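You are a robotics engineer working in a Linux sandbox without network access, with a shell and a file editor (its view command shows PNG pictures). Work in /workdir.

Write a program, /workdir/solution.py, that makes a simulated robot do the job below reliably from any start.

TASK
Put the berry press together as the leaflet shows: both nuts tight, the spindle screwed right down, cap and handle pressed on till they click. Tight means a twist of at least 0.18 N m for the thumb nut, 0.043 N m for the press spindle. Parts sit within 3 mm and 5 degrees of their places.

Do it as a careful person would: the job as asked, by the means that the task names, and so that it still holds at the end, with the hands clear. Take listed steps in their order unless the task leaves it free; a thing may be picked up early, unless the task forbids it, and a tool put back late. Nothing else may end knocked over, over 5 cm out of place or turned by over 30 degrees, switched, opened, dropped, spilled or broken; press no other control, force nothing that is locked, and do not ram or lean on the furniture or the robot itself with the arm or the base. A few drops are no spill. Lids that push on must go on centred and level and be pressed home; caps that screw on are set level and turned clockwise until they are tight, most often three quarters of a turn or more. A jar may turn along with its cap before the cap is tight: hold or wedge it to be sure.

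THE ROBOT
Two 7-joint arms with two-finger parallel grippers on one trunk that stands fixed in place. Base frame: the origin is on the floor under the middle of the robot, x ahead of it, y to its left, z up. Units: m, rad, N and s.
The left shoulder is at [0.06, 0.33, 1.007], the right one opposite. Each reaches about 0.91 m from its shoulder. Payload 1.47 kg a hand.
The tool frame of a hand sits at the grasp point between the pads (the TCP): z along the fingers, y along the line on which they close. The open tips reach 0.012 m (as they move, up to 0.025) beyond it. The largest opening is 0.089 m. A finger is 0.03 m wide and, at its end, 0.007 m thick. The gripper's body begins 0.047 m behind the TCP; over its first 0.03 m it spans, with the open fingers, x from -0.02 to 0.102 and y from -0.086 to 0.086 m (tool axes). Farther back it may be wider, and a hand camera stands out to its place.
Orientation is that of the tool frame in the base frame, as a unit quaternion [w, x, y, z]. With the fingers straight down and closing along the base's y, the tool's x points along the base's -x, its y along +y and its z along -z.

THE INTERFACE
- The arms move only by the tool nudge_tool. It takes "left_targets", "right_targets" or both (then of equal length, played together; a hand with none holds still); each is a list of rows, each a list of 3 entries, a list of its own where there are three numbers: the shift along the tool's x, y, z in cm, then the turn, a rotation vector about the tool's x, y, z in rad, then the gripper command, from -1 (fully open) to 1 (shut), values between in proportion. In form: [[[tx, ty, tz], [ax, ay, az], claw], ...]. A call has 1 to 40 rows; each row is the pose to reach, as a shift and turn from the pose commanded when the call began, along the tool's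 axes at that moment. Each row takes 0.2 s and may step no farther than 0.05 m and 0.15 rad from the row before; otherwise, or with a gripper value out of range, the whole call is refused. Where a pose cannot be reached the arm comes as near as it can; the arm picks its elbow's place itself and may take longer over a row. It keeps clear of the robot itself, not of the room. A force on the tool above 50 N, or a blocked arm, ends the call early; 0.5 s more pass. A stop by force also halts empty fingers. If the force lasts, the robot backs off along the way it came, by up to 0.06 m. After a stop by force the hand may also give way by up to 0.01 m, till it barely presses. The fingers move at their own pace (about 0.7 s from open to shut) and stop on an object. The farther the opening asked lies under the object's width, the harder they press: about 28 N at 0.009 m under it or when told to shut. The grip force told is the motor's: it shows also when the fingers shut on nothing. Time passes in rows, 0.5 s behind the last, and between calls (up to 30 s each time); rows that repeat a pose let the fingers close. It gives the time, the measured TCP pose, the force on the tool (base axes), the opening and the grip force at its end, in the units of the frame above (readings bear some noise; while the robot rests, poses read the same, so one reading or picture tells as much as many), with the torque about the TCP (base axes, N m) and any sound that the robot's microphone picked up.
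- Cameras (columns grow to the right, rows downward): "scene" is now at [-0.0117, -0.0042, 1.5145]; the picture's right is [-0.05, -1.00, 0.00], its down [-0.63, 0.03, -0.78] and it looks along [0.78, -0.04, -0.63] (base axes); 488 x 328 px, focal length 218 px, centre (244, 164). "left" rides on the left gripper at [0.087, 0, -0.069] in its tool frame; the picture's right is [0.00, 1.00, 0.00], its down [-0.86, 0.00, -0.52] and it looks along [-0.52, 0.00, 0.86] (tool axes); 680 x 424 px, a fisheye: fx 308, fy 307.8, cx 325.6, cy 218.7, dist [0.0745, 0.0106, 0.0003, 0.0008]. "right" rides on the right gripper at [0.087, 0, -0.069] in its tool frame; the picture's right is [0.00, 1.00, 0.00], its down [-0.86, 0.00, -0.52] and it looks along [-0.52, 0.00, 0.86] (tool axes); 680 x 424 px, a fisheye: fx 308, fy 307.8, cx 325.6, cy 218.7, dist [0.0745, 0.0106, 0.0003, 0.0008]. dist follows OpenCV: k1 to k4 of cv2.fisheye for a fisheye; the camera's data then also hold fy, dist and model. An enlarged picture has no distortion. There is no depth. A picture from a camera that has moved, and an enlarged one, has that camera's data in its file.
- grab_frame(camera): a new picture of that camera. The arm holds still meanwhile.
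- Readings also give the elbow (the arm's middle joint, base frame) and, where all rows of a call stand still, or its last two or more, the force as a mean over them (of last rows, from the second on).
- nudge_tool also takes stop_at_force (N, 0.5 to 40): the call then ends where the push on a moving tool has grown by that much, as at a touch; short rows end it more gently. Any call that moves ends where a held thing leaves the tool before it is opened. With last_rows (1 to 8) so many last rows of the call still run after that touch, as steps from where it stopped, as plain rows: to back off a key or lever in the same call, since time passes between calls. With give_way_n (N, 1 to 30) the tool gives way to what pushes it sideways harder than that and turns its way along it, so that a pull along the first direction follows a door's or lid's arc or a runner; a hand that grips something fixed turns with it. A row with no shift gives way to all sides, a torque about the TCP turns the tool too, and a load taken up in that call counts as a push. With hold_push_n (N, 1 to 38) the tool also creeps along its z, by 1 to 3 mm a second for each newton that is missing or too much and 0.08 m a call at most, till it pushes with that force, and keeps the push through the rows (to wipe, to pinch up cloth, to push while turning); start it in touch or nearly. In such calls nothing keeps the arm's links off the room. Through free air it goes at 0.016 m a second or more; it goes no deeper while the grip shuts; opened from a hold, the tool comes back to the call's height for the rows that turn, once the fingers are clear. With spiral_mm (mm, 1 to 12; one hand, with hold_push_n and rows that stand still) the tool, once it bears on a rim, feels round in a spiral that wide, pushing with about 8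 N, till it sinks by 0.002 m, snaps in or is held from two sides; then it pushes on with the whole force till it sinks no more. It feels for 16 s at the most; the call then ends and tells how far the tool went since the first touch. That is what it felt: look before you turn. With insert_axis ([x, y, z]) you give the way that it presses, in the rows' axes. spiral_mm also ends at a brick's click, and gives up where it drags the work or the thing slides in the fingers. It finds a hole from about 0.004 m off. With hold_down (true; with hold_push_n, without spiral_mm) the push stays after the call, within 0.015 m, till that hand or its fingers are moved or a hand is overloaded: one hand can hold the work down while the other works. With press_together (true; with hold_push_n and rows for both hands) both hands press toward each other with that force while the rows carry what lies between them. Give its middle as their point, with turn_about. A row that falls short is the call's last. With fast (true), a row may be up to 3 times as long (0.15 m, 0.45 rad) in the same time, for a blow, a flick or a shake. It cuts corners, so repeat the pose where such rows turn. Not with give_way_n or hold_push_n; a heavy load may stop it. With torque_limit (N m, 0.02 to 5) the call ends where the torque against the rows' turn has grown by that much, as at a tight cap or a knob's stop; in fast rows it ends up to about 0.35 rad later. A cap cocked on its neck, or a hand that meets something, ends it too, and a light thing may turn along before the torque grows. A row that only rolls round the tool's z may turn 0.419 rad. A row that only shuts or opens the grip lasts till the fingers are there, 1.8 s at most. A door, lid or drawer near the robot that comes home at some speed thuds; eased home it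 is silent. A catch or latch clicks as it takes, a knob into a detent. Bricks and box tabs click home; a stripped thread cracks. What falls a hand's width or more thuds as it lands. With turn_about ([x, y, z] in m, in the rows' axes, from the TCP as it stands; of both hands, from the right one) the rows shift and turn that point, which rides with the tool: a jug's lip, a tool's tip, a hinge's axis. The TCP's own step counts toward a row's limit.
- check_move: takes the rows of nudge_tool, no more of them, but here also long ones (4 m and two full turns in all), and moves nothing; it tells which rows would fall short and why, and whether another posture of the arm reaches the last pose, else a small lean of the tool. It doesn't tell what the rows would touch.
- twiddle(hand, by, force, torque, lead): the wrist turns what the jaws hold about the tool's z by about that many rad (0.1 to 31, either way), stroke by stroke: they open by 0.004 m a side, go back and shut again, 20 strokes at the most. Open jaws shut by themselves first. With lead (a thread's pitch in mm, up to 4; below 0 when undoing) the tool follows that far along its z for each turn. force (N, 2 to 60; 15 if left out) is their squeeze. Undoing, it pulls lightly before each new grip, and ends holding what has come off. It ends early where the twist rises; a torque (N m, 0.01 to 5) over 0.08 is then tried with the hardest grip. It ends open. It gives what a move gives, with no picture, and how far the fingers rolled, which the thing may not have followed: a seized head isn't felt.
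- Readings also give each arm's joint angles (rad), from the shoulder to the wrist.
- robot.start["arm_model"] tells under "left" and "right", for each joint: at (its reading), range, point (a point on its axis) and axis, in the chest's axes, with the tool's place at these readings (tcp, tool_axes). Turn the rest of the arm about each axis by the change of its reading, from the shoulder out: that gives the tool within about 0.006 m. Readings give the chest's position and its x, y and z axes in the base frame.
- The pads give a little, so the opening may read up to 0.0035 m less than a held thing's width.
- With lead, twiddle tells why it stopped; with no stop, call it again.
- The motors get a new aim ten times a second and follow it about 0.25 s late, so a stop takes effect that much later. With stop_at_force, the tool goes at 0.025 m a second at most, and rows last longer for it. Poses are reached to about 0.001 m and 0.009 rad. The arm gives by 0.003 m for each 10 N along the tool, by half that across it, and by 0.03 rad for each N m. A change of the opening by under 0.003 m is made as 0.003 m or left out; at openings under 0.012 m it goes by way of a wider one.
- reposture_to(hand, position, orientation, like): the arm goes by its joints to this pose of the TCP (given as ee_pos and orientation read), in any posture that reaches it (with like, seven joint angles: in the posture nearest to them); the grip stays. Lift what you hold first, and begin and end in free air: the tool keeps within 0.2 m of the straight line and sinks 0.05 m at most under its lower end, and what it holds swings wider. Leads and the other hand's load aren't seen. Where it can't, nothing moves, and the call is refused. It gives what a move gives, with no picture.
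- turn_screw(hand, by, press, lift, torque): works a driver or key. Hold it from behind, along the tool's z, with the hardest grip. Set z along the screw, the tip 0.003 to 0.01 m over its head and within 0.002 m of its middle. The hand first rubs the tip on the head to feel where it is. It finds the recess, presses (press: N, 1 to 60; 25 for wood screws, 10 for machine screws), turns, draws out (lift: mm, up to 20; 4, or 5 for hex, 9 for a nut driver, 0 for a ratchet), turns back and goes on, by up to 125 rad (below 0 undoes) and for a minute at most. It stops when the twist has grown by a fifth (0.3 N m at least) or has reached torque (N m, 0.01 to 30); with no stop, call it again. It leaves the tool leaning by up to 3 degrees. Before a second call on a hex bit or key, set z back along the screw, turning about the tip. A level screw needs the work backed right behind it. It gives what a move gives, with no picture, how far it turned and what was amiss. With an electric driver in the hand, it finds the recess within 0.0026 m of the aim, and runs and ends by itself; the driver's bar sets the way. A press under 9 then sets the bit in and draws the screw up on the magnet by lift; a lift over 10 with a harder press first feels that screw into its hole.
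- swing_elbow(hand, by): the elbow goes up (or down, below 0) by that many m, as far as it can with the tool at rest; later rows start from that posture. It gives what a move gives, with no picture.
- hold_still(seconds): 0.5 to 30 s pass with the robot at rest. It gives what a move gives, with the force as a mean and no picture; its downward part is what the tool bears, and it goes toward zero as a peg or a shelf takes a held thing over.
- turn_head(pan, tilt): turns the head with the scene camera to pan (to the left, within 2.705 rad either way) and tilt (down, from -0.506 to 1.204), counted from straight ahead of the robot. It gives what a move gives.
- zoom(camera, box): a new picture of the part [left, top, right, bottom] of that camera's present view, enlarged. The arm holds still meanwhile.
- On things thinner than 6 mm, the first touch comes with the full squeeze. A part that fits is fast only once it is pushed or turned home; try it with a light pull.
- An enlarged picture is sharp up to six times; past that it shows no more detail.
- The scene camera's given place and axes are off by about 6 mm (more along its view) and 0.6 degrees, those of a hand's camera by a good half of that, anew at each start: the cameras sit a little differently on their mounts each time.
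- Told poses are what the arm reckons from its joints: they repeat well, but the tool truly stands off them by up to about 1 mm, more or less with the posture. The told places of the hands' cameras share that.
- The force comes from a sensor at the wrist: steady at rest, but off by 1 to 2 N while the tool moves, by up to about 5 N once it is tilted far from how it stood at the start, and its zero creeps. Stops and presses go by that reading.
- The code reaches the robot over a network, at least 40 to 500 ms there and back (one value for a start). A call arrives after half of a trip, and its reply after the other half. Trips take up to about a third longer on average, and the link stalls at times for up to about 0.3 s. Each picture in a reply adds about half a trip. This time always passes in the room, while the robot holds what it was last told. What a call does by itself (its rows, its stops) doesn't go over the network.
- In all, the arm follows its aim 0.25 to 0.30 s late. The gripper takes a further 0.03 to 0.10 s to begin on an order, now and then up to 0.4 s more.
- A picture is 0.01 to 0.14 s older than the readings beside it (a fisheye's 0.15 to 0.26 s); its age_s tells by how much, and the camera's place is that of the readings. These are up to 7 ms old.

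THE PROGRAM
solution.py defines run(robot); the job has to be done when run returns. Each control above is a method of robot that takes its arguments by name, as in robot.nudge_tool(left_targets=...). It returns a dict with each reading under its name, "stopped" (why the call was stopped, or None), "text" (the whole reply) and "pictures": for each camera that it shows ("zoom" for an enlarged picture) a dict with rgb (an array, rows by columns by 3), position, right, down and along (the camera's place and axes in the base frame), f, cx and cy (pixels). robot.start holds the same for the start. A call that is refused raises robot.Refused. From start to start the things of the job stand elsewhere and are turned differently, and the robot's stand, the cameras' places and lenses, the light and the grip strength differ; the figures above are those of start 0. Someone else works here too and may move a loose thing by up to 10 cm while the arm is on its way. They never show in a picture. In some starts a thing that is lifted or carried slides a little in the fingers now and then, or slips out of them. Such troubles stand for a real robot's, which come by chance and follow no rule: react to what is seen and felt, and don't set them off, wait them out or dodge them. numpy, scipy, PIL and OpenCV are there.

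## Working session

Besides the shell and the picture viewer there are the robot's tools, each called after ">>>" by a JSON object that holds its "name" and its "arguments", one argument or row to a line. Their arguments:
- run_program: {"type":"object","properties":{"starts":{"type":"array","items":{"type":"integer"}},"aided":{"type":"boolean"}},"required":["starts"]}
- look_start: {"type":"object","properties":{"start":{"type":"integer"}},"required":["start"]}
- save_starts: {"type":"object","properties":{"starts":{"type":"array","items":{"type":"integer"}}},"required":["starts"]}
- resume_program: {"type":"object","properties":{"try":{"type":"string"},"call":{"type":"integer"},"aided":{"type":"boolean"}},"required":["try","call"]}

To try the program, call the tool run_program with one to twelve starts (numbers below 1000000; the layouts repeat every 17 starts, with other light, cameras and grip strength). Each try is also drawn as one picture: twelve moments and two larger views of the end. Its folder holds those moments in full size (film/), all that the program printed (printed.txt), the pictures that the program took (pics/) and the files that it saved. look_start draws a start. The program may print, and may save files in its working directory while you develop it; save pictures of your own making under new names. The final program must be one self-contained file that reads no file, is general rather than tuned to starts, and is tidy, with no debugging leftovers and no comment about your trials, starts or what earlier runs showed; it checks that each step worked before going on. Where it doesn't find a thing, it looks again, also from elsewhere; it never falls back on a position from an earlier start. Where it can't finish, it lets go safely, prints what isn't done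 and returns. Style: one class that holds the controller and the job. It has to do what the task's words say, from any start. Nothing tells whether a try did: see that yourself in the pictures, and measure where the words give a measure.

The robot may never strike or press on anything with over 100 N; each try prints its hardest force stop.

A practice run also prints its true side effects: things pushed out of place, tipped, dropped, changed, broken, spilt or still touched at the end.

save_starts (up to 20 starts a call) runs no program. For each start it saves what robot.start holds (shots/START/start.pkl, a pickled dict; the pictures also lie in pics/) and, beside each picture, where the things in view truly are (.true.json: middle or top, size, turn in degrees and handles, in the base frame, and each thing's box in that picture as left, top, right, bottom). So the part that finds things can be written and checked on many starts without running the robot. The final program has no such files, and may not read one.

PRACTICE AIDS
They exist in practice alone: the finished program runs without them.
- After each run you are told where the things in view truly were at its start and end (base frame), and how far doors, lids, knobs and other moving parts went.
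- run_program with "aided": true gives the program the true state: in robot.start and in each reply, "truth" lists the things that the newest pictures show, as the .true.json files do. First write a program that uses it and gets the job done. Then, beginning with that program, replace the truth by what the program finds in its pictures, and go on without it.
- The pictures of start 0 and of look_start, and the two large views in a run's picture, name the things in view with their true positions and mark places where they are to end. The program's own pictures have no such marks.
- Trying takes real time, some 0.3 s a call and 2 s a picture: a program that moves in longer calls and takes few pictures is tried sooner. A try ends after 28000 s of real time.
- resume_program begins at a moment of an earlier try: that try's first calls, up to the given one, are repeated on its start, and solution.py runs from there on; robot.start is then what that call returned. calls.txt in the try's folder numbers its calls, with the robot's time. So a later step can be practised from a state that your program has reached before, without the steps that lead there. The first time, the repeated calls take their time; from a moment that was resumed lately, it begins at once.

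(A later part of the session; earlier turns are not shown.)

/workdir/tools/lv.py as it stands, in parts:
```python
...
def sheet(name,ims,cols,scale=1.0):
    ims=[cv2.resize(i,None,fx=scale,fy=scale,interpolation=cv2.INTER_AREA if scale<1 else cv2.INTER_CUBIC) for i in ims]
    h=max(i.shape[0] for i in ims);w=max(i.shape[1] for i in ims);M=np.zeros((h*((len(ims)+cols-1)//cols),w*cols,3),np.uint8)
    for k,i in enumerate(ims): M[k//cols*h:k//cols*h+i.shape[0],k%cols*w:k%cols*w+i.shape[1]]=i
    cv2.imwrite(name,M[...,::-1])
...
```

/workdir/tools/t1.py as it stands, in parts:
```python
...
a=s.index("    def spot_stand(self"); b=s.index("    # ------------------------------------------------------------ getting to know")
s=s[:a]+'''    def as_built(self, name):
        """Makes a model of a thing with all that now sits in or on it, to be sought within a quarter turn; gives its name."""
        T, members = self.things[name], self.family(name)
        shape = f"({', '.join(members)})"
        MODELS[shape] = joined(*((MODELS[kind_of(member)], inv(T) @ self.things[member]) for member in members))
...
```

>>> {"name": "run_program", "arguments": {
  "starts": [100,101,102,103,104,105,106,107,108,109,110,111],
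  "aided": false
}}

```text
start 100: the program ran to its end; ended at 1176 s after 354 calls; force stops 0; side effects: none; picture: runs/029_start100/film.png
truly, at the start (base frame, m): press pan middle [0.578, -0.006, 0.851], turned 91.0 degrees; spout sieve middle [0.382, 0.081, 0.76], turned 161.0 degrees; oak stave middle [0.685, 0.354, 0.793], turned -113.0 degrees; oak stave middle [0.664, 0.307, 0.793], turned -113.0 degrees; oak stave middle [0.643, 0.259, 0.793], turned -113.0 degrees; oak stave middle [0.623, 0.211, 0.793], turned -113.0 degrees; oak stave middle [0.74, 0.33, 0.793], turned -113.0 degrees; oak stave middle [0.719, 0.283, 0.793], turned -113.0 degrees; oak stave middle [0.698, 0.235, 0.793], turned -113.0 degrees; oak stave middle [0.678, 0.187, 0.793], turned -113.0 degrees; basket hoop middle [0.482, 0.206, 0.754], turned -93.0 degrees; press ram middle [0.443, 0.363, 0.791], turned 118.0 degrees; press yoke middle [0.696, -0.359, 0.753], turned 81.0 degrees; thrust cap middle [0.47, -0.202, 0.746], turned -133.0 degrees; thumb nut middle [0.581, -0.324, 0.748], turned -117.0 degrees; thumb nut middle [0.606, -0.392, 0.748], turned 139.0 degrees
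truly, at the end (base frame, m): press pan middle [0.578, -0.006, 0.851], turned 91.0 degrees; spout sieve middle [0.664, -0.006, 0.804], turned 177.0 degrees; oak stave middle [0.542, 0.044, 0.839], turned -157.0 degrees; oak stave middle [0.614, 0.015, 0.839], turned 113.0 degrees; oak stave middle [0.544, -0.057, 0.839], turned 158.0 degrees; oak stave middle [0.585, 0.044, 0.839], turned 158.0 degrees; oak stave middle [0.514, -0.028, 0.839], turned -67.0 degrees; oak stave middle [0.615, -0.027, 0.839], turned -111.0 degrees; oak stave middle [0.513, 0.014, 0.839], turned 68.0 degrees; oak stave middle [0.585, -0.057, 0.839], turned -157.0 degrees; basket hoop middle [0.565, -0.007, 0.887], turned -93.0 degrees; press ram middle [0.564, -0.007, 0.863], turned 90.0 degrees; press yoke middle [0.564, -0.006, 0.943], turned 90.0 degrees; thrust cap middle [0.564, -0.007, 0.912], turned -102.0 degrees; thumb nut middle [0.565, -0.106, 0.958], turned -104.0 degrees; thumb nut middle [0.563, 0.094, 0.958], turned 144.0 degrees
The berry press is together.

start 101: the program ran to its end; ended at 1565 s after 462 calls; force stops 0; side effects: press nut2 on the floor; picture: runs/029_start101/film.png
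truly, at the start (base frame, m): press pan middle [0.591, -0.028, 0.851], turned -84.0 degrees; spout sieve middle [0.751, -0.154, 0.76], turned -46.0 degrees; oak stave middle [0.628, 0.314, 0.793], turned -96.0 degrees; oak stave middle [0.622, 0.262, 0.793], turned -96.0 degrees; oak stave middle [0.617, 0.21, 0.793], turned -96.0 degrees; oak stave middle [0.611, 0.159, 0.793], turned -96.0 degrees; oak stave middle [0.688, 0.307, 0.793], turned -96.0 degrees; oak stave middle [0.682, 0.256, 0.793], turned -96.0 degrees; oak stave middle [0.677, 0.204, 0.793], turned -96.0 degrees; oak stave middle [0.671, 0.152, 0.793], turned -96.0 degrees; basket hoop middle [0.476, 0.228, 0.754], turned -148.0 degrees; press ram middle [0.456, 0.421, 0.791], turned 153.0 degrees; press yoke middle [0.693, -0.291, 0.753], turned -87.0 degrees; thrust cap middle [0.419, -0.232, 0.746], turned -144.0 degrees; thumb nut middle [0.589, -0.352, 0.748], turned 4.0 degrees; thumb nut middle [0.454, -0.392, 0.748], turned -31.0 degrees
truly, at the end (base frame, m): press pan middle [0.536, -0.009, 0.851], turned -83.0 degrees; spout sieve middle [0.451, -0.018, 0.804], turned -24.0 degrees; oak stave middle [0.534, -0.06, 0.839], turned 164.0 degrees; oak stave middle [0.564, 0.046, 0.839], turned -16.0 degrees; oak stave middle [0.597, 0.02, 0.839], turned -61.0 degrees; oak stave middle [0.522, 0.041, 0.839], turned 29.0 degrees; oak stave middle [0.497, 0.008, 0.839], turned 74.0 degrees; oak stave middle [0.576, -0.055, 0.839], turned 29.0 degrees; oak stave middle [0.602, -0.023, 0.839], turned 75.0 degrees; oak stave middle [0.501, -0.034, 0.839], turned 119.0 degrees; basket hoop middle [0.55, -0.008, 0.887], turned -171.0 degrees; press ram middle [0.55, -0.008, 0.863], turned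 99.0 degrees; press yoke middle [0.55, -0.007, 0.943], turned 97.0 degrees; thrust cap middle [0.55, -0.008, 0.912], turned -122.0 degrees; thumb nut middle [0.561, -0.106, 0.958], turned 31.0 degrees; press spindle middle [0.644, -0.22, 0.751], turned 43.0 degrees
Trouble: the fingers did not close on the yoke
Trouble: the yoke is not where it was seen
Trouble: the nut 2 is not screwed down tight
Trouble: the nut 2 was not found
Trouble: the nut 2 was not found
Not done: screw nut 2 on, screw the spindle down, press the handle on

start 102: the program ran to its end; ended at 1280 s after 452 calls; force stops 0; side effects: none; picture: runs/029_start102/film.png
truly, at the start (base frame, m): press pan middle [0.665, 0.08, 0.851], turned -89.0 degrees; spout sieve middle [0.461, 0.048, 0.76], turned -172.0 degrees; oak stave middle [0.666, 0.437, 0.793], turned -84.0 degrees; oak stave middle [0.671, 0.386, 0.793], turned -84.0 degrees; oak stave middle [0.677, 0.334, 0.793], turned -84.0 degrees; oak stave middle [0.682, 0.282, 0.793], turned -84.0 degrees; oak stave middle [0.725, 0.444, 0.793], turned -84.0 degrees; oak stave middle [0.731, 0.392, 0.793], turned -84.0 degrees; oak stave middle [0.736, 0.34, 0.793], turned -84.0 degrees; oak stave middle [0.742, 0.289, 0.793], turned -84.0 degrees; basket hoop middle [0.527, 0.323, 0.754], turned 83.0 degrees; press ram middle [0.58, 0.571, 0.791], turned 131.0 degrees; press yoke middle [0.785, -0.21, 0.753], turned 178.0 degrees; thrust cap middle [0.534, -0.166, 0.746], turned -107.0 degrees; thumb nut middle [0.617, -0.249, 0.748], turned -50.0 degrees; thumb nut middle [0.799, -0.286, 0.748], turned 149.0 degrees
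truly, at the end (base frame, m): press pan middle [0.544, 0.038, 0.851], turned -89.0 degrees; spout sieve middle [0.458, 0.037, 0.804], turned -170.0 degrees; oak stave middle [0.537, -0.013, 0.839], turned 158.0 degrees; oak stave middle [0.608, 0.06, 0.839], turned -67.0 degrees; oak stave middle [0.535, 0.089, 0.839], turned 23.0 degrees; oak stave middle [0.507, 0.059, 0.839], turned 68.0 degrees; oak stave middle [0.579, -0.012, 0.839], turned 23.0 degrees; oak stave middle [0.609, 0.018, 0.839], turned 68.0 degrees; oak stave middle [0.507, 0.016, 0.839], turned 113.0 degrees; basket hoop middle [0.558, 0.037, 0.887], turned 68.0 degrees; press ram middle [0.558, 0.038, 0.863], turned 72.0 degrees; press yoke middle [0.558, 0.039, 0.943], turned -89.0 degrees; thrust cap middle [0.558, 0.038, 0.912], turned -91.0 degrees; thumb nut middle [0.556, 0.138, 0.958], turned -39.0 degrees; thumb nut middle [0.559, -0.062, 0.958], turned 138.0 degrees; press spindle middle [0.558, 0.039, 0.955], turned -115.0 degrees
Trouble: the spindle is not where it was seen
The berry press is together.

start 103: the program ran to its end; ended at 1312 s after 413 calls; force stops 0; side effects: none; picture: runs/029_start103/film.png
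truly, at the start (base frame, m): press pan middle [0.606, -0.024, 0.851], turned -82.0 degrees; spout sieve middle [0.783, -0.235, 0.76], turned 136.0 degrees; oak stave middle [0.638, 0.322, 0.793], turned -72.0 degrees; oak stave middle [0.654, 0.272, 0.793], turned -72.0 degrees; oak stave middle [0.67, 0.223, 0.793], turned -72.0 degrees; oak stave middle [0.685, 0.173, 0.793], turned -72.0 degrees; oak stave middle [0.695, 0.34, 0.793], turned -72.0 degrees; oak stave middle [0.711, 0.291, 0.793], turned -72.0 degrees; oak stave middle [0.727, 0.241, 0.793], turned -72.0 degrees; oak stave middle [0.743, 0.192, 0.793], turned -72.0 degrees; basket hoop middle [0.508, 0.205, 0.754], turned -85.0 degrees; press ram middle [0.53, 0.469, 0.791], turned -126.0 degrees; press yoke middle [0.685, -0.3, 0.753], turned -90.0 degrees; thrust cap middle [0.431, -0.325, 0.746], turned 106.0 degrees; thumb nut middle [0.521, -0.414, 0.748], turned 98.0 degrees; thumb nut middle [0.561, -0.335, 0.748], turned -101.0 degrees
truly, at the end (base frame, m): press pan middle [0.56, -0.011, 0.851], turned -81.0 degrees; spout sieve middle [0.475, -0.024, 0.804], turned 175.0 degrees; oak stave middle [0.587, 0.044, 0.839], turned -14.0 degrees; oak stave middle [0.561, -0.062, 0.839], turned -14.0 degrees; oak stave middle [0.62, 0.019, 0.839], turned -59.0 degrees; oak stave middle [0.52, 0.004, 0.839], turned -104.0 degrees; oak stave middle [0.545, 0.039, 0.839], turned 31.0 degrees; oak stave middle [0.602, -0.056, 0.839], turned 31.0 degrees; oak stave middle [0.627, -0.022, 0.839], turned 76.0 degrees; oak stave middle [0.526, -0.037, 0.839], turned 121.0 degrees; basket hoop middle [0.575, -0.009, 0.887], turned -90.0 degrees; press ram middle [0.573, -0.009, 0.863], turned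 -177.0 degrees; press yoke middle [0.574, -0.008, 0.943], turned -82.0 degrees; thrust cap middle [0.573, -0.009, 0.912], turned 155.0 degrees; thumb nut middle [0.558, 0.09, 0.958], turned 148.0 degrees; thumb nut middle [0.588, -0.108, 0.958], turned -87.0 degrees
Trouble: the cap slipped out of the fingers
Trouble: the cap slipped out of the fingers
The berry press is together.

start 104: the program ran to its end; ended at 1088 s after 370 calls; force stops 0; side effects: none; picture: runs/029_start104/film.png
truly, at the start (base frame, m): press pan middle [0.637, 0.038, 0.851], turned -86.0 degrees; spout sieve middle [0.392, 0.125, 0.76], turned 73.0 degrees; oak stave middle [0.668, 0.414, 0.793], turned -101.0 degrees; oak stave middle [0.658, 0.363, 0.793], turned -101.0 degrees; oak stave middle [0.649, 0.312, 0.793], turned -101.0 degrees; oak stave middle [0.639, 0.261, 0.793], turned -101.0 degrees; oak stave middle [0.727, 0.403, 0.793], turned -101.0 degrees; oak stave middle [0.717, 0.352, 0.793], turned -101.0 degrees; oak stave middle [0.708, 0.301, 0.793], turned -101.0 degrees; oak stave middle [0.698, 0.25, 0.793], turned -101.0 degrees; basket hoop middle [0.457, 0.261, 0.754], turned -172.0 degrees; press ram middle [0.432, 0.403, 0.791], turned 0.0 degrees; press yoke middle [0.726, -0.221, 0.753], turned -96.0 degrees; thrust cap middle [0.495, -0.23, 0.746], turned -134.0 degrees; thumb nut middle [0.656, -0.287, 0.748], turned -54.0 degrees; thumb nut middle [0.599, -0.341, 0.748], turned -164.0 degrees
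truly, at the end (base frame, m): press pan middle [0.535, 0.071, 0.851], turned -86.0 degrees; spout sieve middle [0.449, 0.064, 0.804], turned 62.0 degrees; oak stave middle [0.524, 0.121, 0.839], turned -154.0 degrees; oak stave middle [0.598, 0.097, 0.839], turned 117.0 degrees; oak stave middle [0.531, 0.019, 0.839], turned 162.0 degrees; oak stave middle [0.566, 0.124, 0.839], turned 161.0 degrees; oak stave middle [0.499, 0.047, 0.839], turned -63.0 degrees; oak stave middle [0.601, 0.054, 0.839], turned -108.0 degrees; oak stave middle [0.497, 0.089, 0.839], turned 72.0 degrees; oak stave middle [0.574, 0.022, 0.839], turned -153.0 degrees; basket hoop middle [0.548, 0.072, 0.887], turned -168.0 degrees; press ram middle [0.55, 0.07, 0.863], turned -41.0 degrees; press yoke middle [0.548, 0.071, 0.943], turned -86.0 degrees; thrust cap middle [0.55, 0.07, 0.912], turned -115.0 degrees; thumb nut middle [0.541, 0.171, 0.958], turned -32.0 degrees; thumb nut middle [0.556, -0.028, 0.958], turned -172.0 degrees
The berry press is together.

start 105: the program ran to its end; ended at 1201 s after 402 calls; force stops 0; side effects: none; picture: runs/029_start105/film.png
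truly, at the start (base frame, m): press pan middle [0.569, 0.091, 0.851], turned -98.0 degrees; spout sieve middle [0.722, 0.126, 0.76], turned 44.0 degrees; oak stave middle [0.632, 0.427, 0.793], turned -92.0 degrees; oak stave middle [0.63, 0.375, 0.793], turned -92.0 degrees; oak stave middle [0.628, 0.323, 0.793], turned -92.0 degrees; oak stave middle [0.626, 0.272, 0.793], turned -92.0 degrees; oak stave middle [0.692, 0.425, 0.793], turned -92.0 degrees; oak stave middle [0.69, 0.373, 0.793], turned -92.0 degrees; oak stave middle [0.688, 0.321, 0.793], turned -92.0 degrees; oak stave middle [0.686, 0.269, 0.793], turned -92.0 degrees; basket hoop middle [0.452, 0.333, 0.754], turned 8.0 degrees; press ram middle [0.516, 0.517, 0.791], turned -104.0 degrees; press yoke middle [0.745, -0.287, 0.753], turned -69.0 degrees; thrust cap middle [0.396, -0.03, 0.746], turned -15.0 degrees; thumb nut middle [0.594, -0.198, 0.748], turned -91.0 degrees; thumb nut middle [0.625, -0.299, 0.748], turned -148.0 degrees
truly, at the end (base frame, m): press pan middle [0.525, 0.082, 0.851], turned -98.0 degrees; spout sieve middle [0.439, 0.094, 0.804], turned 21.0 degrees; oak stave middle [0.552, 0.027, 0.839], turned -166.0 degrees; oak stave middle [0.524, 0.134, 0.839], turned -165.0 degrees; oak stave middle [0.51, 0.033, 0.839], turned 150.0 degrees; oak stave middle [0.566, 0.128, 0.839], turned -30.0 degrees; oak stave middle [0.486, 0.066, 0.839], turned -76.0 degrees; oak stave middle [0.491, 0.109, 0.839], turned 60.0 degrees; oak stave middle [0.592, 0.094, 0.839], turned 104.0 degrees; oak stave middle [0.586, 0.053, 0.839], turned 60.0 degrees; basket hoop middle [0.538, 0.081, 0.887], turned -18.0 degrees; press ram middle [0.538, 0.081, 0.863], turned -142.0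 degrees; press yoke middle [0.539, 0.08, 0.943], turned 82.0 degrees; thrust cap middle [0.538, 0.081, 0.912], turned 7.0 degrees; thumb nut middle [0.524, -0.019, 0.958], turned -104.0 degrees; thumb nut middle [0.553, 0.179, 0.958], turned -114.0 degrees
The berry press is together.

start 106: the program ran to its end; ended at 617 s after 332 calls; force stops 0; side effects: none; picture: runs/029_start106/film.png
truly, at the start (base frame, m): press pan middle [0.58, 0.037, 0.851], turned -2.0 degrees; spout sieve middle [0.8, -0.37, 0.76], turned 168.0 degrees; oak stave middle [0.634, 0.417, 0.793], turned -75.0 degrees; oak stave middle [0.647, 0.367, 0.793], turned -75.0 degrees; oak stave middle [0.661, 0.317, 0.793], turned -75.0 degrees; oak stave middle [0.674, 0.266, 0.793], turned -75.0 degrees; oak stave middle [0.692, 0.433, 0.793], turned -75.0 degrees; oak stave middle [0.705, 0.382, 0.793], turned -75.0 degrees; oak stave middle [0.719, 0.332, 0.793], turned -75.0 degrees; oak stave middle [0.732, 0.282, 0.793], turned -75.0 degrees; basket hoop middle [0.496, 0.296, 0.754], turned 74.0 degrees; press ram middle [0.505, 0.482, 0.791], turned 15.0 degrees; press yoke middle [0.878, -0.299, 0.753], turned -12.0 degrees; thrust cap middle [0.446, -0.181, 0.746], turned -73.0 degrees; thumb nut middle [0.741, -0.211, 0.748], turned 126.0 degrees; thumb nut middle [0.655, -0.278, 0.748], turned 172.0 degrees
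truly, at the end (base frame, m): press pan middle [0.523, -0.015, 0.851], turned -1.0 degrees; spout sieve middle [0.522, -0.102, 0.804], turned -147.0 degrees; oak stave middle [0.502, -0.053, 0.839], turned -23.0 degrees; oak stave middle [0.472, -0.022, 0.839], turned -68.0 degrees; oak stave middle [0.574, 0.018, 0.839], turned -68.0 degrees; oak stave middle [0.503, 0.049, 0.839], turned 22.0 degrees; oak stave middle [0.473, 0.02, 0.839], turned -113.0 degrees; oak stave middle [0.574, -0.024, 0.839], turned -113.0 degrees; oak stave middle [0.713, 0.136, 0.757], turned 108.0 degrees; oak stave middle [0.732, 0.282, 0.793], turned -75.0 degrees; basket hoop middle [0.496, 0.296, 0.754], turned 74.0 degrees; press ram middle [0.505, 0.482, 0.791], turned 15.0 degrees; press yoke middle [0.878, -0.299, 0.753], turned -12.0 degrees; thrust cap middle [0.446, -0.181, 0.746], turned -73.0 degrees; thumb nut middle [0.741, -0.211, 0.748], turned 126.0 degrees; thumb nut middle [0.655, -0.278, 0.748], turned 172.0 degrees
Trouble: the stave 6 did not go into its place
Trouble: the fingers did not close on the stave 6
Trouble: the fingers did not close on the stave 6
Trouble: the fingers did not close on the stave 6
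Trouble: the fingers did not close on the stave 6
Trouble: the fingers did not close on the stave 6
Trouble: the fingers did not close on the stave 6
Trouble: the stave 6 is not where it was seen
Trouble: the stave 6 did not go into its place
Trouble: the fingers did not close on the stave 6
Not done: put stave 7 in, put stave 8 in, put the hoop in, put the ram in, press the cap on, put the yoke on, screw nut 1 on, screw nut 2 on, screw the spindle down, press the handle on

start 107: the program ran to its end; ended at 1258 s after 385 calls; force stops 0; side effects: none; picture: runs/029_start107/film.png
truly, at the start (base frame, m): press pan middle [0.653, -0.037, 0.851], turned -80.0 degrees; spout sieve middle [0.81, -0.369, 0.76], turned 79.0 degrees; oak stave middle [0.674, 0.337, 0.793], turned -68.0 degrees; oak stave middle [0.693, 0.288, 0.793], turned -68.0 degrees; oak stave middle [0.713, 0.24, 0.793], turned -68.0 degrees; oak stave middle [0.732, 0.192, 0.793], turned -68.0 degrees; oak stave middle [0.73, 0.359, 0.793], turned -68.0 degrees; oak stave middle [0.749, 0.311, 0.793], turned -68.0 degrees; oak stave middle [0.768, 0.263, 0.793], turned -68.0 degrees; oak stave middle [0.788, 0.214, 0.793], turned -68.0 degrees; basket hoop middle [0.541, 0.234, 0.754], turned 89.0 degrees; press ram middle [0.531, 0.428, 0.791], turned 113.0 degrees; press yoke middle [0.747, -0.337, 0.753], turned -93.0 degrees; thrust cap middle [0.546, -0.336, 0.746], turned -148.0 degrees; thumb nut middle [0.671, -0.332, 0.748], turned 170.0 degrees; thumb nut middle [0.683, -0.427, 0.748], turned 90.0 degrees
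truly, at the end (base frame, m): press pan middle [0.557, -0.015, 0.851], turned -79.0 degrees; spout sieve middle [0.472, -0.03, 0.804], turned 119.0 degrees; oak stave middle [0.559, -0.066, 0.839], turned -12.0 degrees; oak stave middle [0.616, 0.018, 0.839], turned -57.0 degrees; oak stave middle [0.516, -0.001, 0.839], turned -102.0 degrees; oak stave middle [0.54, 0.034, 0.839], turned 33.0 degrees; oak stave middle [0.601, -0.058, 0.839], turned 33.0 degrees; oak stave middle [0.524, -0.043, 0.839], turned -57.0 degrees; oak stave middle [0.624, -0.023, 0.839], turned -102.0 degrees; basket hoop middle [0.57, -0.013, 0.887], turned 54.0 degrees; press ram middle [0.57, -0.013, 0.863], turned 72.0 degrees; press yoke middle [0.57, -0.012, 0.943], turned -79.0 degrees; thrust cap middle [0.57, -0.013, 0.912], turned -123.0 degrees; thumb nut middle [0.552, 0.086, 0.958], turned -144.0 degrees; thumb nut middle [0.589, -0.11, 0.958], turned 138.0 degrees; press spindle middle [0.57, -0.012, 0.955], turned -177.0 degrees
Trouble: the ram is not where it was seen
The berry press is together.

start 108: the program ran to its end; ended at 1153 s after 404 calls; force stops 0; side effects: none; picture: runs/029_start108/film.png
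truly, at the start (base frame, m): press pan middle [0.547, -0.034, 0.851], turned 2.0 degrees; spout sieve middle [0.751, -0.306, 0.76], turned 178.0 degrees; oak stave middle [0.603, 0.342, 0.793], turned -76.0 degrees; oak stave middle [0.615, 0.291, 0.793], turned -76.0 degrees; oak stave middle [0.628, 0.241, 0.793], turned -76.0 degrees; oak stave middle [0.64, 0.19, 0.793], turned -76.0 degrees; oak stave middle [0.661, 0.356, 0.793], turned -76.0 degrees; oak stave middle [0.674, 0.306, 0.793], turned -76.0 degrees; oak stave middle [0.686, 0.255, 0.793], turned -76.0 degrees; oak stave middle [0.699, 0.205, 0.793], turned -76.0 degrees; basket hoop middle [0.464, 0.164, 0.754], turned -176.0 degrees; press ram middle [0.47, 0.421, 0.791], turned -39.0 degrees; press yoke middle [0.718, -0.381, 0.753], turned 7.0 degrees; thrust cap middle [0.439, -0.299, 0.746], turned 32.0 degrees; thumb nut middle [0.668, -0.276, 0.748], turned -83.0 degrees; thumb nut middle [0.414, -0.39, 0.748], turned 140.0 degrees
truly, at the end (base frame, m): press pan middle [0.543, -0.055, 0.851], turned 6.0 degrees; spout sieve middle [0.552, -0.141, 0.804], turned -162.0 degrees; oak stave middle [0.494, -0.068, 0.839], turned -62.0 degrees; oak stave middle [0.526, -0.095, 0.839], turned -17.0 degrees; oak stave middle [0.59, -0.016, 0.839], turned -62.0 degrees; oak stave middle [0.516, 0.007, 0.839], turned 28.0 degrees; oak stave middle [0.49, -0.026, 0.839], turned -107.0 degrees; oak stave middle [0.595, -0.057, 0.839], turned -107.0 degrees; oak stave middle [0.568, -0.09, 0.839], turned -152.0 degrees; oak stave middle [0.558, 0.011, 0.839], turned -17.0 degrees; basket hoop middle [0.543, -0.042, 0.887], turned 174.0 degrees; press ram middle [0.543, -0.042, 0.863], turned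 -94.0 degrees; press yoke middle [0.543, -0.042, 0.943], turned 5.0 degrees; thrust cap middle [0.543, -0.042, 0.912], turned 68.0 degrees; thumb nut middle [0.442, -0.051, 0.958], turned -9.0 degrees; thumb nut middle [0.641, -0.032, 0.958], turned 177.0 degrees
Trouble: the fingers did not get to the yoke
Trouble: the yoke is not where it was seen
Trouble: the spindle is not where it was seen
The berry press is together.

start 109: the program ran to its end; ended at 1134 s after 370 calls; force stops 0; side effects: none; picture: runs/029_start109/film.png
truly, at the start (base frame, m): press pan middle [0.56, -0.051, 0.851], turned -85.0 degrees; spout sieve middle [0.405, -0.101, 0.76], turned -54.0 degrees; oak stave middle [0.6, 0.28, 0.793], turned -88.0 degrees; oak stave middle [0.602, 0.228, 0.793], turned -88.0 degrees; oak stave middle [0.604, 0.176, 0.793], turned -88.0 degrees; oak stave middle [0.606, 0.124, 0.793], turned -88.0 degrees; oak stave middle [0.66, 0.282, 0.793], turned -88.0 degrees; oak stave middle [0.662, 0.231, 0.793], turned -88.0 degrees; oak stave middle [0.664, 0.179, 0.793], turned -88.0 degrees; oak stave middle [0.666, 0.127, 0.793], turned -88.0 degrees; basket hoop middle [0.452, 0.274, 0.754], turned 20.0 degrees; press ram middle [0.637, 0.412, 0.791], turned -105.0 degrees; press yoke middle [0.733, -0.383, 0.753], turned -3.0 degrees; thrust cap middle [0.396, -0.319, 0.746], turned 172.0 degrees; thumb nut middle [0.452, -0.248, 0.748], turned -139.0 degrees; thumb nut middle [0.515, -0.351, 0.748], turned 41.0 degrees
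truly, at the end (base frame, m): press pan middle [0.534, -0.04, 0.851], turned -85.0 degrees; spout sieve middle [0.448, -0.048, 0.804], turned -48.0 degrees; oak stave middle [0.564, 0.014, 0.839], turned -17.0 degrees; oak stave middle [0.531, -0.091, 0.839], turned -17.0 degrees; oak stave middle [0.596, -0.012, 0.839], turned -62.0 degrees; oak stave middle [0.522, 0.01, 0.839], turned 28.0 degrees; oak stave middle [0.495, -0.022, 0.839], turned -107.0 degrees; oak stave middle [0.573, -0.087, 0.839], turned 28.0 degrees; oak stave middle [0.6, -0.054, 0.839], turned 73.0 degrees; oak stave middle [0.499, -0.064, 0.839], turned 118.0 degrees; basket hoop middle [0.547, -0.037, 0.887], turned -19.0 degrees; press ram middle [0.547, -0.039, 0.863], turned -150.0 degrees; press yoke middle [0.548, -0.038, 0.943], turned 95.0 degrees; thrust cap middle [0.547, -0.039, 0.912], turned -153.0 degrees; thumb nut middle [0.538, 0.061, 0.958], turned -159.0 degrees; thumb nut middle [0.557, -0.138, 0.958], turned 82.0 degrees
The berry press is together.

start 110: the program ran to its end; ended at 1193 s after 420 calls; force stops 0; side effects: none; picture: runs/029_start110/film.png
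truly, at the start (base frame, m): press pan middle [0.535, -0.068, 0.851], turned -90.0 degrees; spout sieve middle [0.683, -0.007, 0.76], turned -4.0 degrees; oak stave middle [0.638, 0.285, 0.793], turned -91.0 degrees; oak stave middle [0.636, 0.233, 0.793], turned -91.0 degrees; oak stave middle [0.635, 0.181, 0.793], turned -91.0 degrees; oak stave middle [0.634, 0.129, 0.793], turned -91.0 degrees; oak stave middle [0.698, 0.284, 0.793], turned -91.0 degrees; oak stave middle [0.696, 0.232, 0.793], turned -91.0 degrees; oak stave middle [0.695, 0.18, 0.793], turned -91.0 degrees; oak stave middle [0.694, 0.128, 0.793], turned -91.0 degrees; basket hoop middle [0.471, 0.15, 0.754], turned -85.0 degrees; press ram middle [0.476, 0.389, 0.791], turned -162.0 degrees; press yoke middle [0.742, -0.454, 0.753], turned 96.0 degrees; thrust cap middle [0.49, -0.291, 0.746], turned 41.0 degrees; thumb nut middle [0.58, -0.342, 0.748], turned 131.0 degrees; thumb nut middle [0.591, -0.464, 0.748], turned -13.0 degrees
truly, at the end (base frame, m): press pan middle [0.5, -0.084, 0.851], turned -90.0 degrees; spout sieve middle [0.413, -0.083, 0.804], turned -4.0 degrees; oak stave middle [0.534, -0.033, 0.839], turned -22.0 degrees; oak stave middle [0.492, -0.134, 0.839], turned -22.0 degrees; oak stave middle [0.564, -0.063, 0.839], turned -67.0 degrees; oak stave middle [0.492, -0.033, 0.839], turned 23.0 degrees; oak stave middle [0.463, -0.063, 0.839], turned -112.0 degrees; oak stave middle [0.534, -0.135, 0.839], turned 23.0 degrees; oak stave middle [0.564, -0.105, 0.839], turned 68.0 degrees; oak stave middle [0.462, -0.105, 0.839], turned -68.0 degrees; basket hoop middle [0.514, -0.085, 0.887], turned -98.0 degrees; press ram middle [0.513, -0.085, 0.863],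 turned 139.0 degrees; press yoke middle [0.513, -0.083, 0.943], turned -90.0 degrees; thrust cap middle [0.513, -0.085, 0.912], turned 72.0 degrees; thumb nut middle [0.513, 0.016, 0.958], turned 138.0 degrees; thumb nut middle [0.513, -0.184, 0.958], turned 23.0 degrees
Trouble: the yoke did not go into its place
The berry press is together.

start 111: the program ran to its end; ended at 1390 s after 438 calls; force stops 0; side effects: none; picture: runs/029_start111/film.png
truly, at the start (base frame, m): press pan middle [0.584, 0.063, 0.851], turned 176.0 degrees; spout sieve middle [0.759, -0.178, 0.76], turned 159.0 degrees; oak stave middle [0.611, 0.425, 0.793], turned -97.0 degrees; oak stave middle [0.605, 0.374, 0.793], turned -97.0 degrees; oak stave middle [0.598, 0.322, 0.793], turned -97.0 degrees; oak stave middle [0.591, 0.27, 0.793], turned -97.0 degrees; oak stave middle [0.671, 0.417, 0.793], turned -97.0 degrees; oak stave middle [0.664, 0.366, 0.793], turned -97.0 degrees; oak stave middle [0.658, 0.314, 0.793], turned -97.0 degrees; oak stave middle [0.651, 0.263, 0.793], turned -97.0 degrees; basket hoop middle [0.47, 0.319, 0.754], turned 2.0 degrees; press ram middle [0.456, 0.497, 0.791], turned -43.0 degrees; press yoke middle [0.684, -0.226, 0.753], turned -97.0 degrees; thrust cap middle [0.406, -0.153, 0.746], turned -144.0 degrees; thumb nut middle [0.573, -0.248, 0.748], turned -102.0 degrees; thumb nut middle [0.67, -0.406, 0.748], turned 131.0 degrees
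truly, at the end (base frame, m): press pan middle [0.558, 0.081, 0.851], turned 176.0 degrees; spout sieve middle [0.563, 0.168, 0.804], turned -161.0 degrees; oak stave middle [0.609, 0.086, 0.839], turned 109.0 degrees; oak stave middle [0.539, 0.119, 0.839], turned -161.0 degrees; oak stave middle [0.505, 0.049, 0.839], turned 109.0 degrees; oak stave middle [0.533, 0.018, 0.839], turned 154.0 degrees; oak stave middle [0.581, 0.117, 0.839], turned 154.0 degrees; oak stave middle [0.575, 0.015, 0.839], turned 18.0 degrees; oak stave middle [0.606, 0.043, 0.839], turned 63.0 degrees; oak stave middle [0.507, 0.092, 0.839], turned 64.0 degrees; basket hoop middle [0.558, 0.067, 0.887], turned -17.0 degrees; press ram middle [0.558, 0.067, 0.863], turned -107.0 degrees; press yoke middle [0.556, 0.067, 0.943], turned 176.0 degrees; thrust cap middle [0.558, 0.067, 0.912], turned -116.0 degrees; thumb nut middle [0.457, 0.074, 0.958], turned -74.0 degrees; thumb nut middle [0.657, 0.061, 0.958], turned 164.0 degrees
Trouble: the fingers did not close on the yoke
Trouble: the yoke is not where it was seen
The berry press is together.
```

```bash
cd /workdir && ls runs/029_start101 runs/029_start106 && ls runs/029_start101/pics | wc -l && cat runs/029_start106/printed.txt && sed -n '1,5p' runs/029_start106/calls.txt | cut -c1-400 && cat tools/sl.sh && cat dev/harness.py && cat dev/e11.py
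```

```text
runs/029_start101:
calls.txt
film
film.png
pics
printed.txt
solution.py

runs/029_start106:
calls.txt
film
film.png
pics
printed.txt
solution.py
288
Trouble: the stave 6 did not go into its place
Trouble: the fingers did not close on the stave 6
Trouble: the fingers did not close on the stave 6
Trouble: the fingers did not close on the stave 6
Trouble: the fingers did not close on the stave 6
Trouble: the fingers did not close on the stave 6
Trouble: the fingers did not close on the stave 6
Trouble: the stave 6 is not where it was seen
Trouble: the stave 6 did not go into its place
Trouble: the fingers did not close on the stave 6
Not done: put stave 7 in, put stave 8 in, put the hoop in, put the ram in, press the cap on, put the yoke on, screw nut 1 on, screw nut 2 on, screw the spindle down, press the handle on
1 5.4 s nudge_tool
2 6.5 s nudge_tool
3 12.6 s nudge_tool
4 12.7 s zoom
5 15.0 s nudge_tool
#!/bin/bash
# short log: sl.sh RUN FROM_PATTERN NLINES [all]
awk -v p="$2" '$0~p{f=1} f' /workdir/runs/$1/log.txt | grep -v "extra {.hardest\|extra {.stops so\|^> \| check \|^< check_load\|^< lower_into\|^< recover" | sed 's/ M \[[^]]*\]//; s/ q [-0-9. ]*/ /; s/nudge_tool //; s/cpu [0-9.]* //; s/stop_at_force/sf/' | ( [ -n "$4" ] && cat || grep -v "^  #[0-9]* t=[0-9]* [lr][a-z]* n=[0-9]*  pos" ) | cut -c1-190 | head -$3


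# ======== development harness
import json, pickle, time, traceback, base64, zlib
np.set_printoptions(precision=4, suppress=True, linewidth=200)
LOG = open('log.txt', 'a')
def log(*a):
    _print(*a, file=LOG, flush=True)
def show(T):
    return '[%.1f %.1f %.1f yaw %.1f tilt %.1f]' % (*(T[:3, 3] * 1000), np.degrees(yaw_of(T)), np.degrees(np.arccos(np.clip(T[2, 2], -1, 1))))
def rel(T):
    return '[%.2f %.2f %.2f | %.2f %.2f %.2f]' % (*(T[:3, 3] * 1000), *np.degrees(turn_of(T)))
COUNT = dict(calls=0, zooms=0)
_call, _picture = BerryPress.call, BerryPress.picture
def call(self, control, **k):
    t = time.time(); r = _call(self, control, **k); COUNT['calls'] += 1
    if control == 'check_move':
        log('  #%d check' % COUNT['calls'], r['text'][:200])
    elif control != 'zoom':
        hs = [h for h in SHOULDERS if h + '_targets' in k or k.get('hand') == h]
        for h in hs or ['right']:
            log('  #%d t=%.0f %s %s n=%d %s pos %s F %s M %s op %.1f q %s%s' % (COUNT['calls'], r.get('t', -1), control, h, len(k.get(h + '_targets', [])), {a: b for a, b in k.items() if 'targets' not in a and a != 'hand'} or '',
                np.round(np.array(r[h + '_ee_pos']) * 1000, 1).tolist(), r[h + '_ft_force'], r[h + '_torque'], r[h + '_opening'] * 1000, ' '.join('%.1f' % q for q in r[h + '_joint angles']), ' STOP ' + r['stopped'].split('; the commanded')[0].replace('the force on the tool changed by as much as was asked', 'asked').replace('stopped in ', '') if r['stopped'] else ''))
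        extra = {a: b for a, b in r.items() if not a.startswith(('left_', 'right_', 'chest', 'head', 'left joints', 'right joints', 'stopped in')) and a not in ('t', 'text', 'stopped', 'pictures', 'truth', 'stops so far') and not a.startswith('hardest')}
        if extra: log('     extra', extra)
    return r
def picture(self, box):
    v = _picture(self, box); camera = self.hand; v['id'] = COUNT['zooms']; COUNT['zooms'] += 1
    with open('views.pkl', 'ab') as f: pickle.dump(dict({k: x for k, x in v.items() if k in ('camera', 'f', 'T', 'centre', 'tool', 'fingers', 'load', 'id')}, state={k: x for k, x in self.__dict__.items() if k not in ('robot', 'reading')}, opening=self.opening()), f)
    log('  #%d picture %d %s f=%.0f' % (COUNT['calls'], v['id'], camera, v['f']))
    return v
BerryPress.call, BerryPress.picture = call, picture
def checkpoint(self, label):
    state = {k: v for k, v in self.__dict__.items() if k not in ('robot', 'reading')}
    state['reading'] = {k: v for k, v in self.reading.items() if k not in ('pictures', 'truth')}
    pickle.dump((state, dict(COUNT)), open('cp_%d.pkl' % COUNT['calls'], 'wb'))
    log('CHECKPOINT', COUNT['calls'], label, 't=%.0f' % self.reading.get('t', 0), 'cpu %.0f' % time.process_time())
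def restore(robot):
    if 'STATE' not in globals():
        return BerryPress(robot)
    b = BerryPress.__new__(BerryPress); b.doubts, b.awkward, b.posture = {}, [], {}; state, count = pickle.loads(zlib.decompress(base64.b64decode(STATE)))
    b.__dict__.update(state); b.robot = robot; COUNT.update(count)
    return b
_fit = BerryPress.fit
def traced(name, fmt=None):
    old = getattr(BerryPress, name, None)
    if old is None: return
    def new(self, *a, **k):
        t = time.process_time(); log('>', name, *[x for x in a if isinstance(x, (str, int, float, bool))])
        before = dict(self.things); held = self.load
        try:
            r = old(self, *a, **k)
        except Exception as e:
            log('<', name, 'FAILED', repr(e)); raise
        notes = ['%s %s d %s' % (n, show(T), rel(moved(T @ inv(moved(before[n], -before[n][:3, 3])), -before[n][:3, 3])) if n in before else '') for n, T in self.things.items()
                 if (n not in before or not np.allclose(before[n], T)) and (n not in self.hosts or n in [x for x in a if isinstance(x, str)] or n not in before)]
        if self.load and (not held or not np.allclose(held[1], self.load[1])): notes.append('held ' + rel(self.load[1]) + (' d ' + rel(inv(held[1]) @ self.load[1]) if held else ''))
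        log('<', name, 'cpu %.1f' % (time.process_time() - t), r if isinstance(r, (str, int, float, bool)) else '', '; '.join(notes) if fmt != 'quiet' else '')
        return r
    setattr(BerryPress, name, new)
for _n in 'survey calibrate refine locate check_load take let_go pull_pan stage hand_over turn_over make_room lower_into look_for put_away recover'.split(): traced(_n)
def fit(self, name, *a, **k):
    T, s = _fit(self, name, *a, **k)
    if getattr(self, 'verbose', False): log('    fit', name, show(T), '%.2f' % s)
    return T, s
BerryPress.fit = fit
_print = print
def print(*a):
    _print(*a); log('PRINT', *a)
def run(robot):
    b = restore(robot); b.verbose = False
    done = getattr(b, 'done', 0)
    try:
        for k, (words, step) in enumerate(b.steps()):
            if k < done: continue
            log('=====', words)
            ok = b.persist(step)
            if not ok:
                print('GAVE UP at', words); break
            b.done = k + 1; checkpoint(b, words)
        else: print('ALL DONE')
        b.lost = {}; b.persist(b.park)
    except Exception:
        print(traceback.format_exc()[-600:]); log(traceback.format_exc())
    print('t %.0f calls %d cpu %.0f' % (b.reading['t'], COUNT['calls'], time.process_time()))
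```

View /workdir/runs/029_start106/film.png

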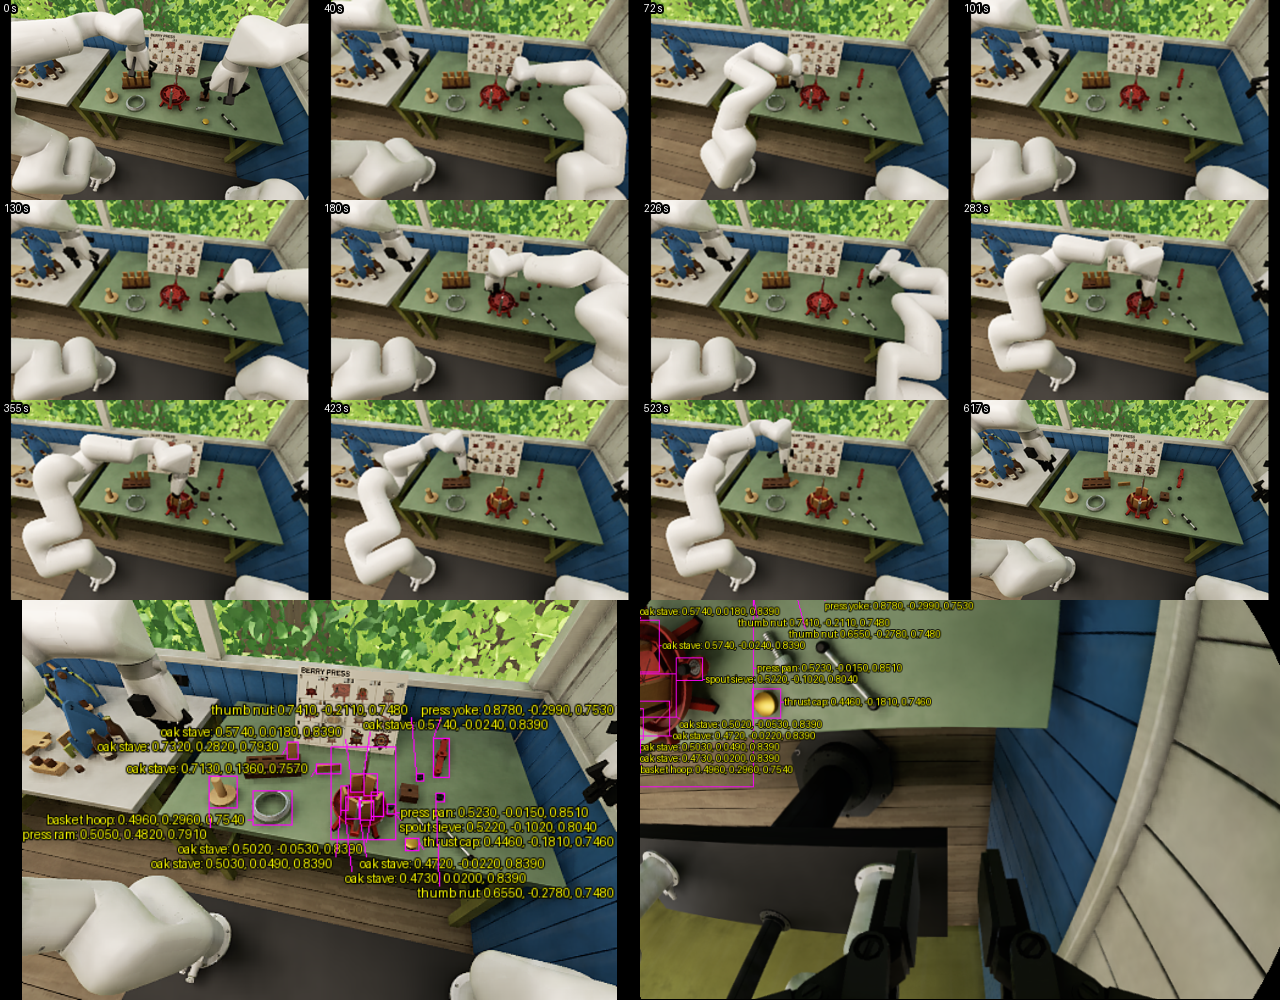

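```bash
cd /workdir && ls runs/029_start106/pics | grep png | tail -70 | tr '\n' ' '; awk '{printf "%s:%s:%s ", $1,$2,substr($4,1,2)}' runs/029_start106/calls.txt | cut -c2300-; cat tools/lv.py; cat tools/off.py
```

```text
023_zoom.png 026_zoom.png 028_zoom.png 037_zoom.png 039_zoom.png 042_zoom.png 044_zoom.png 049_zoom.png 057_zoom.png 064_zoom.png 067_zoom.png 069_zoom.png 074_zoom.png 085_zoom.png 089_zoom.png 099_zoom.png 103_zoom.png 113_zoom.png 117_zoom.png 124_zoom.png 125_zoom.png 131_zoom.png 135_zoom.png 142_zoom.png 143_zoom.png 149_zoom.png 152_zoom.png 159_zoom.png 160_zoom.png 165_zoom.png 168_zoom.png 175_zoom.png 176_zoom.png 182_zoom.png 185_zoom.png 191_zoom.png 192_zoom.png 198_zoom.png 201_zoom.png 208_zoom.png 209_zoom.png 214_zoom.png 217_zoom.png 224_zoom.png 225_zoom.png 230_zoom.png 233_zoom.png 240_zoom.png 241_zoom.png 245_zoom.png 246_zoom.png 254_zoom.png 263_zoom.png 273_zoom.png 282_zoom.png 292_zoom.png 301_zoom.png 315_zoom.png 317_zoom.png 319_zoom.png 321_zoom.png 328_zoom.png 334_zoom.png 335_zoom.png 344_zoom.png 350_zoom.png 351_zoom.png 356_zoom.png 357_zoom.png 364_zoom.png  189:371.7:nu 190:374.2:nu 191:378.3:nu 192:378.4:zo 193:378.7:zo 194:382.1:nu 195:386.2:nu 196:387.5:nu 197:388.9:nu 198:389.0:zo 199:389.2:ch 200:393.4:nu 201:393.5:zo 202:394.8:nu 203:396.9:nu 204:398.2:nu 205:400.6:nu 206:405.3:nu 207:405.4:zo 208:405.6:zo 209:409.1:nu 210:412.3:nu 211:413.9:nu 212:414.1:zo 213:414.7:zo 214:423.5:nu 215:428.0:nu 216:429.2:nu 217:430.7:nu 218:430.8:ch 219:432.0:nu 220:432.1:zo 221:433.8:nu 222:435.6:nu 223:436.9:nu 224:438.1:nu 225:439.2:nu 226:441.9:nu 227:442.0:ch 228:443.1:nu 229:443.2:zo 230:444.8:nu 231:446.6:nu 232:447.9:nu 233:449.2:nu 234:450.2:nu 235:453.1:nu 236:453.2:ch 237:454.3:nu 238:454.4:zo 239:456.0:nu 240:458.2:nu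 241:459.8:nu 242:461.1:nu 243:462.8:nu 244:465.4:nu 245:465.5:ch 246:466.6:nu 247:466.8:zo 248:468.4:nu 249:470.5:nu 250:471.8:nu 251:473.0:nu 252:474.1:nu 253:476.9:nu 254:477.1:ch 255:478.1:nu 256:478.2:zo 257:479.8:nu 258:481.9:nu 259:483.1:nu 260:484.4:nu 261:485.4:nu 262:488.1:nu 263:488.2:ch 264:489.2:nu 265:489.3:zo 266:491.0:nu 267:492.8:nu 268:494.1:nu 269:495.3:nu 270:496.4:nu 271:499.0:nu 272:499.2:ch 273:499.3:ch 274:499.4:ch 275:499.5:ch 276:499.6:ch 277:500.9:nu 278:501.0:zo 279:503.9:nu 280:504.0:zo 281:508.1:nu 282:508.2:zo 283:512.4:nu 284:512.5:zo 285:522.6:nu 286:525.2:nu 287:527.9:ch 288:528.1:ch 289:533.5:nu 290:533.6:zo 291:535.3:nu 292:537.3:nu 293:538.6:nu 294:541.0:nu 295:546.8:nu 296:546.9:zo 297:547.1:zo 298:548.6:nu 299:552.6:nu 300:553.9:nu 301:555.3:nu 302:561.4:nu 303:561.5:ch 304:564.5:nu 305:564.6:zo 306:566.0:nu 307:568.0:nu 308:569.3:nu 309:571.7:nu 310:575.8:nu 311:575.9:zo 312:576.1:zo 313:579.8:nu 314:582.2:nu 315:583.9:nu 316:584.0:zo 317:584.6:zo 318:593.4:nu 319:598.1:nu 320:599.3:nu 321:600.8:nu 322:600.9:ch 323:602.0:nu 324:602.1:zo 325:603.7:nu 326:605.8:nu 327:607.0:nu 328:608.5:nu 329:609.5:nu 330:612.3:nu 331:615.2:nu 332:616.8:re 
import pickle,glob,cv2,numpy as np,sys,os
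np.set_printoptions(precision=4,suppress=True,linewidth=200)
def views(D,ids=None):
    V=[];f=open(D+'/views.pkl','rb')
    while True:
        try: V.append(pickle.load(f))
        except EOFError: break
    fs=sorted(glob.glob(D+'/pics/*zoom.png'),key=lambda s:int(os.path.basename(s).split('_')[0])); fs=fs[len(fs)-len(V):]
    out=[]
    for v,p in zip(V,fs):
        if ids is not None and v['id'] not in ids: continue
        v['file']=p; v['rgb']=cv2.imread(p)[...,::-1].copy(); v['soft']=cv2.GaussianBlur(v['rgb'].astype(np.float32),(0,0),0.8); out.append(v)
    return out
def sheet(name,ims,cols,scale=1.0):
    ims=[cv2.resize(i,None,fx=scale,fy=scale,interpolation=cv2.INTER_AREA if scale<1 else cv2.INTER_CUBIC) for i in ims]
    h=max(i.shape[0] for i in ims);w=max(i.shape[1] for i in ims);M=np.zeros((h*((len(ims)+cols-1)//cols),w*cols,3),np.uint8)
    for k,i in enumerate(ims): M[k//cols*h:k//cols*h+i.shape[0],k%cols*w:k%cols*w+i.shape[1]]=i
    cv2.imwrite(name,M[...,::-1])
if __name__=='__main__':
    ids=[int(a) for a in sys.argv[4:]]; V={v['id']:v for v in views(sys.argv[1],ids)}
    sheet('/workdir/v/a.png',[V[i]['rgb'] for i in ids],int(sys.argv[2]),float(sys.argv[3]))
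# offline access to the program
import sys,time,json,traceback; sys.path.insert(0,'/workdir/tools')
from lv import *
log=lambda *a:None
PARTS=sorted(glob.glob('/workdir/dev/p[0-9]*.py'))
exec(compile(''.join(open(p).read() for p in PARTS),'/tmp/prog.py','exec')); open('/tmp/prog.py','w').write(''.join(open(p).read() for p in PARTS))
def show(T): return '[%.1f %.1f %.1f yaw %.1f tilt %.1f]' % (*(T[:3, 3] * 1000), np.degrees(yaw_of(T)), np.degrees(np.arccos(np.clip(T[2, 2], -1, 1))))
def rel(T): return '[%.2f %.2f %.2f | %.2f %.2f %.2f]' % (*(T[:3, 3] * 1000), *np.degrees(turn_of(T)))
def truth(s):
    th={}
    for f in glob.glob(f'/workdir/shots/{s%17}/pics/*.true.json'):
        for t in json.load(open(f))['things']: th[(t['name'],*t['centre'][:2])]=t
    out=[]
    for t in th.values():
        k=t['name'].split()[-1]; T=flat(*t['centre'][:2],0.74,np.radians(t['yaw']))
        if k=='pan': T=T@at(0,13.5)
        if k=='stave': T=T@at(0,0,6,90)
        if k!='spindle': out.append((k,T))
    return out
class Fake:
    Refused=ValueError
    def __init__(s,n=0): s.start=pickle.load(open(f'/workdir/shots/{n%17}/start.pkl','rb'))
def lviews(D,ids=None):
    V=views(D,ids)
    for v in V:
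        if 'fingers' not in v: v['fingers']=placed(finger_solids(v['opening']),inv(MOUNT)) if 'opening' in v else []
        v.setdefault('load',[])
    return V
def overlay(b,v,name,T,gain=1.6,size=500,pad=25,without=()):
    s=outline(MODELS[kind_of(name)],inv(v['T'])@T,v,b.covers(v,name,*without)); im=(255*(v['rgb']/255.)**(1/gain)).astype(np.uint8)
    if len(s['index'])<4: return cv2.resize(im,(size,size))
    off,st=find_edges(v,s,3.0); px=s['pixels']; lo=np.maximum(px.min(0)-pad,0).astype(int); hi=np.minimum(px.max(0)+pad,680).astype(int)
    im=im[lo[1]:hi[1],lo[0]:hi[0]]; k=size/max(im.shape[:2]); im=cv2.resize(im,None,fx=k,fy=k,interpolation=cv2.INTER_CUBIC)
    for p,o,t in zip((px-lo+0.5)*k-0.5,off,st): cv2.circle(im,(int(p[0]*8),int(p[1]*8)),9,(0,255,255) if abs(o)<1.5 and t>0.4 else (255,0,255),-1,cv2.LINE_AA,3)
    return im
def state(run,cp):
    st,_=pickle.load(open(f'/workdir/runs/{run}/cp_{cp}.pkl','rb')); b=BerryPress(Fake(0)); b.__dict__.update(st); return b
```

```bash
cd /workdir && cat > tools/pv.py <<'EOF'
# pv.py RUN cols scale names... : sheet of raw pictures
from lv import *
D='/workdir/runs/'+sys.argv[1]+'/pics/'; ims=[]
for n in sys.argv[4:]:
    im=cv2.imread(glob.glob(D+'%03d_*.png'%int(n))[0])[...,::-1]; im=(255*(im/255.)**(1/1.4)).astype(np.uint8).copy(); cv2.putText(im,n,(8,40),0,1.3,(255,255,0),3); ims.append(im)
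sheet('/workdir/v/a.png',ims,int(sys.argv[2]),float(sys.argv[3]))
EOF
tools/py tools/pv.py 029_start106 4 0.5 217 224 225 230 233 240 241 245 246 254 263 273
```

```text
(no output)
```

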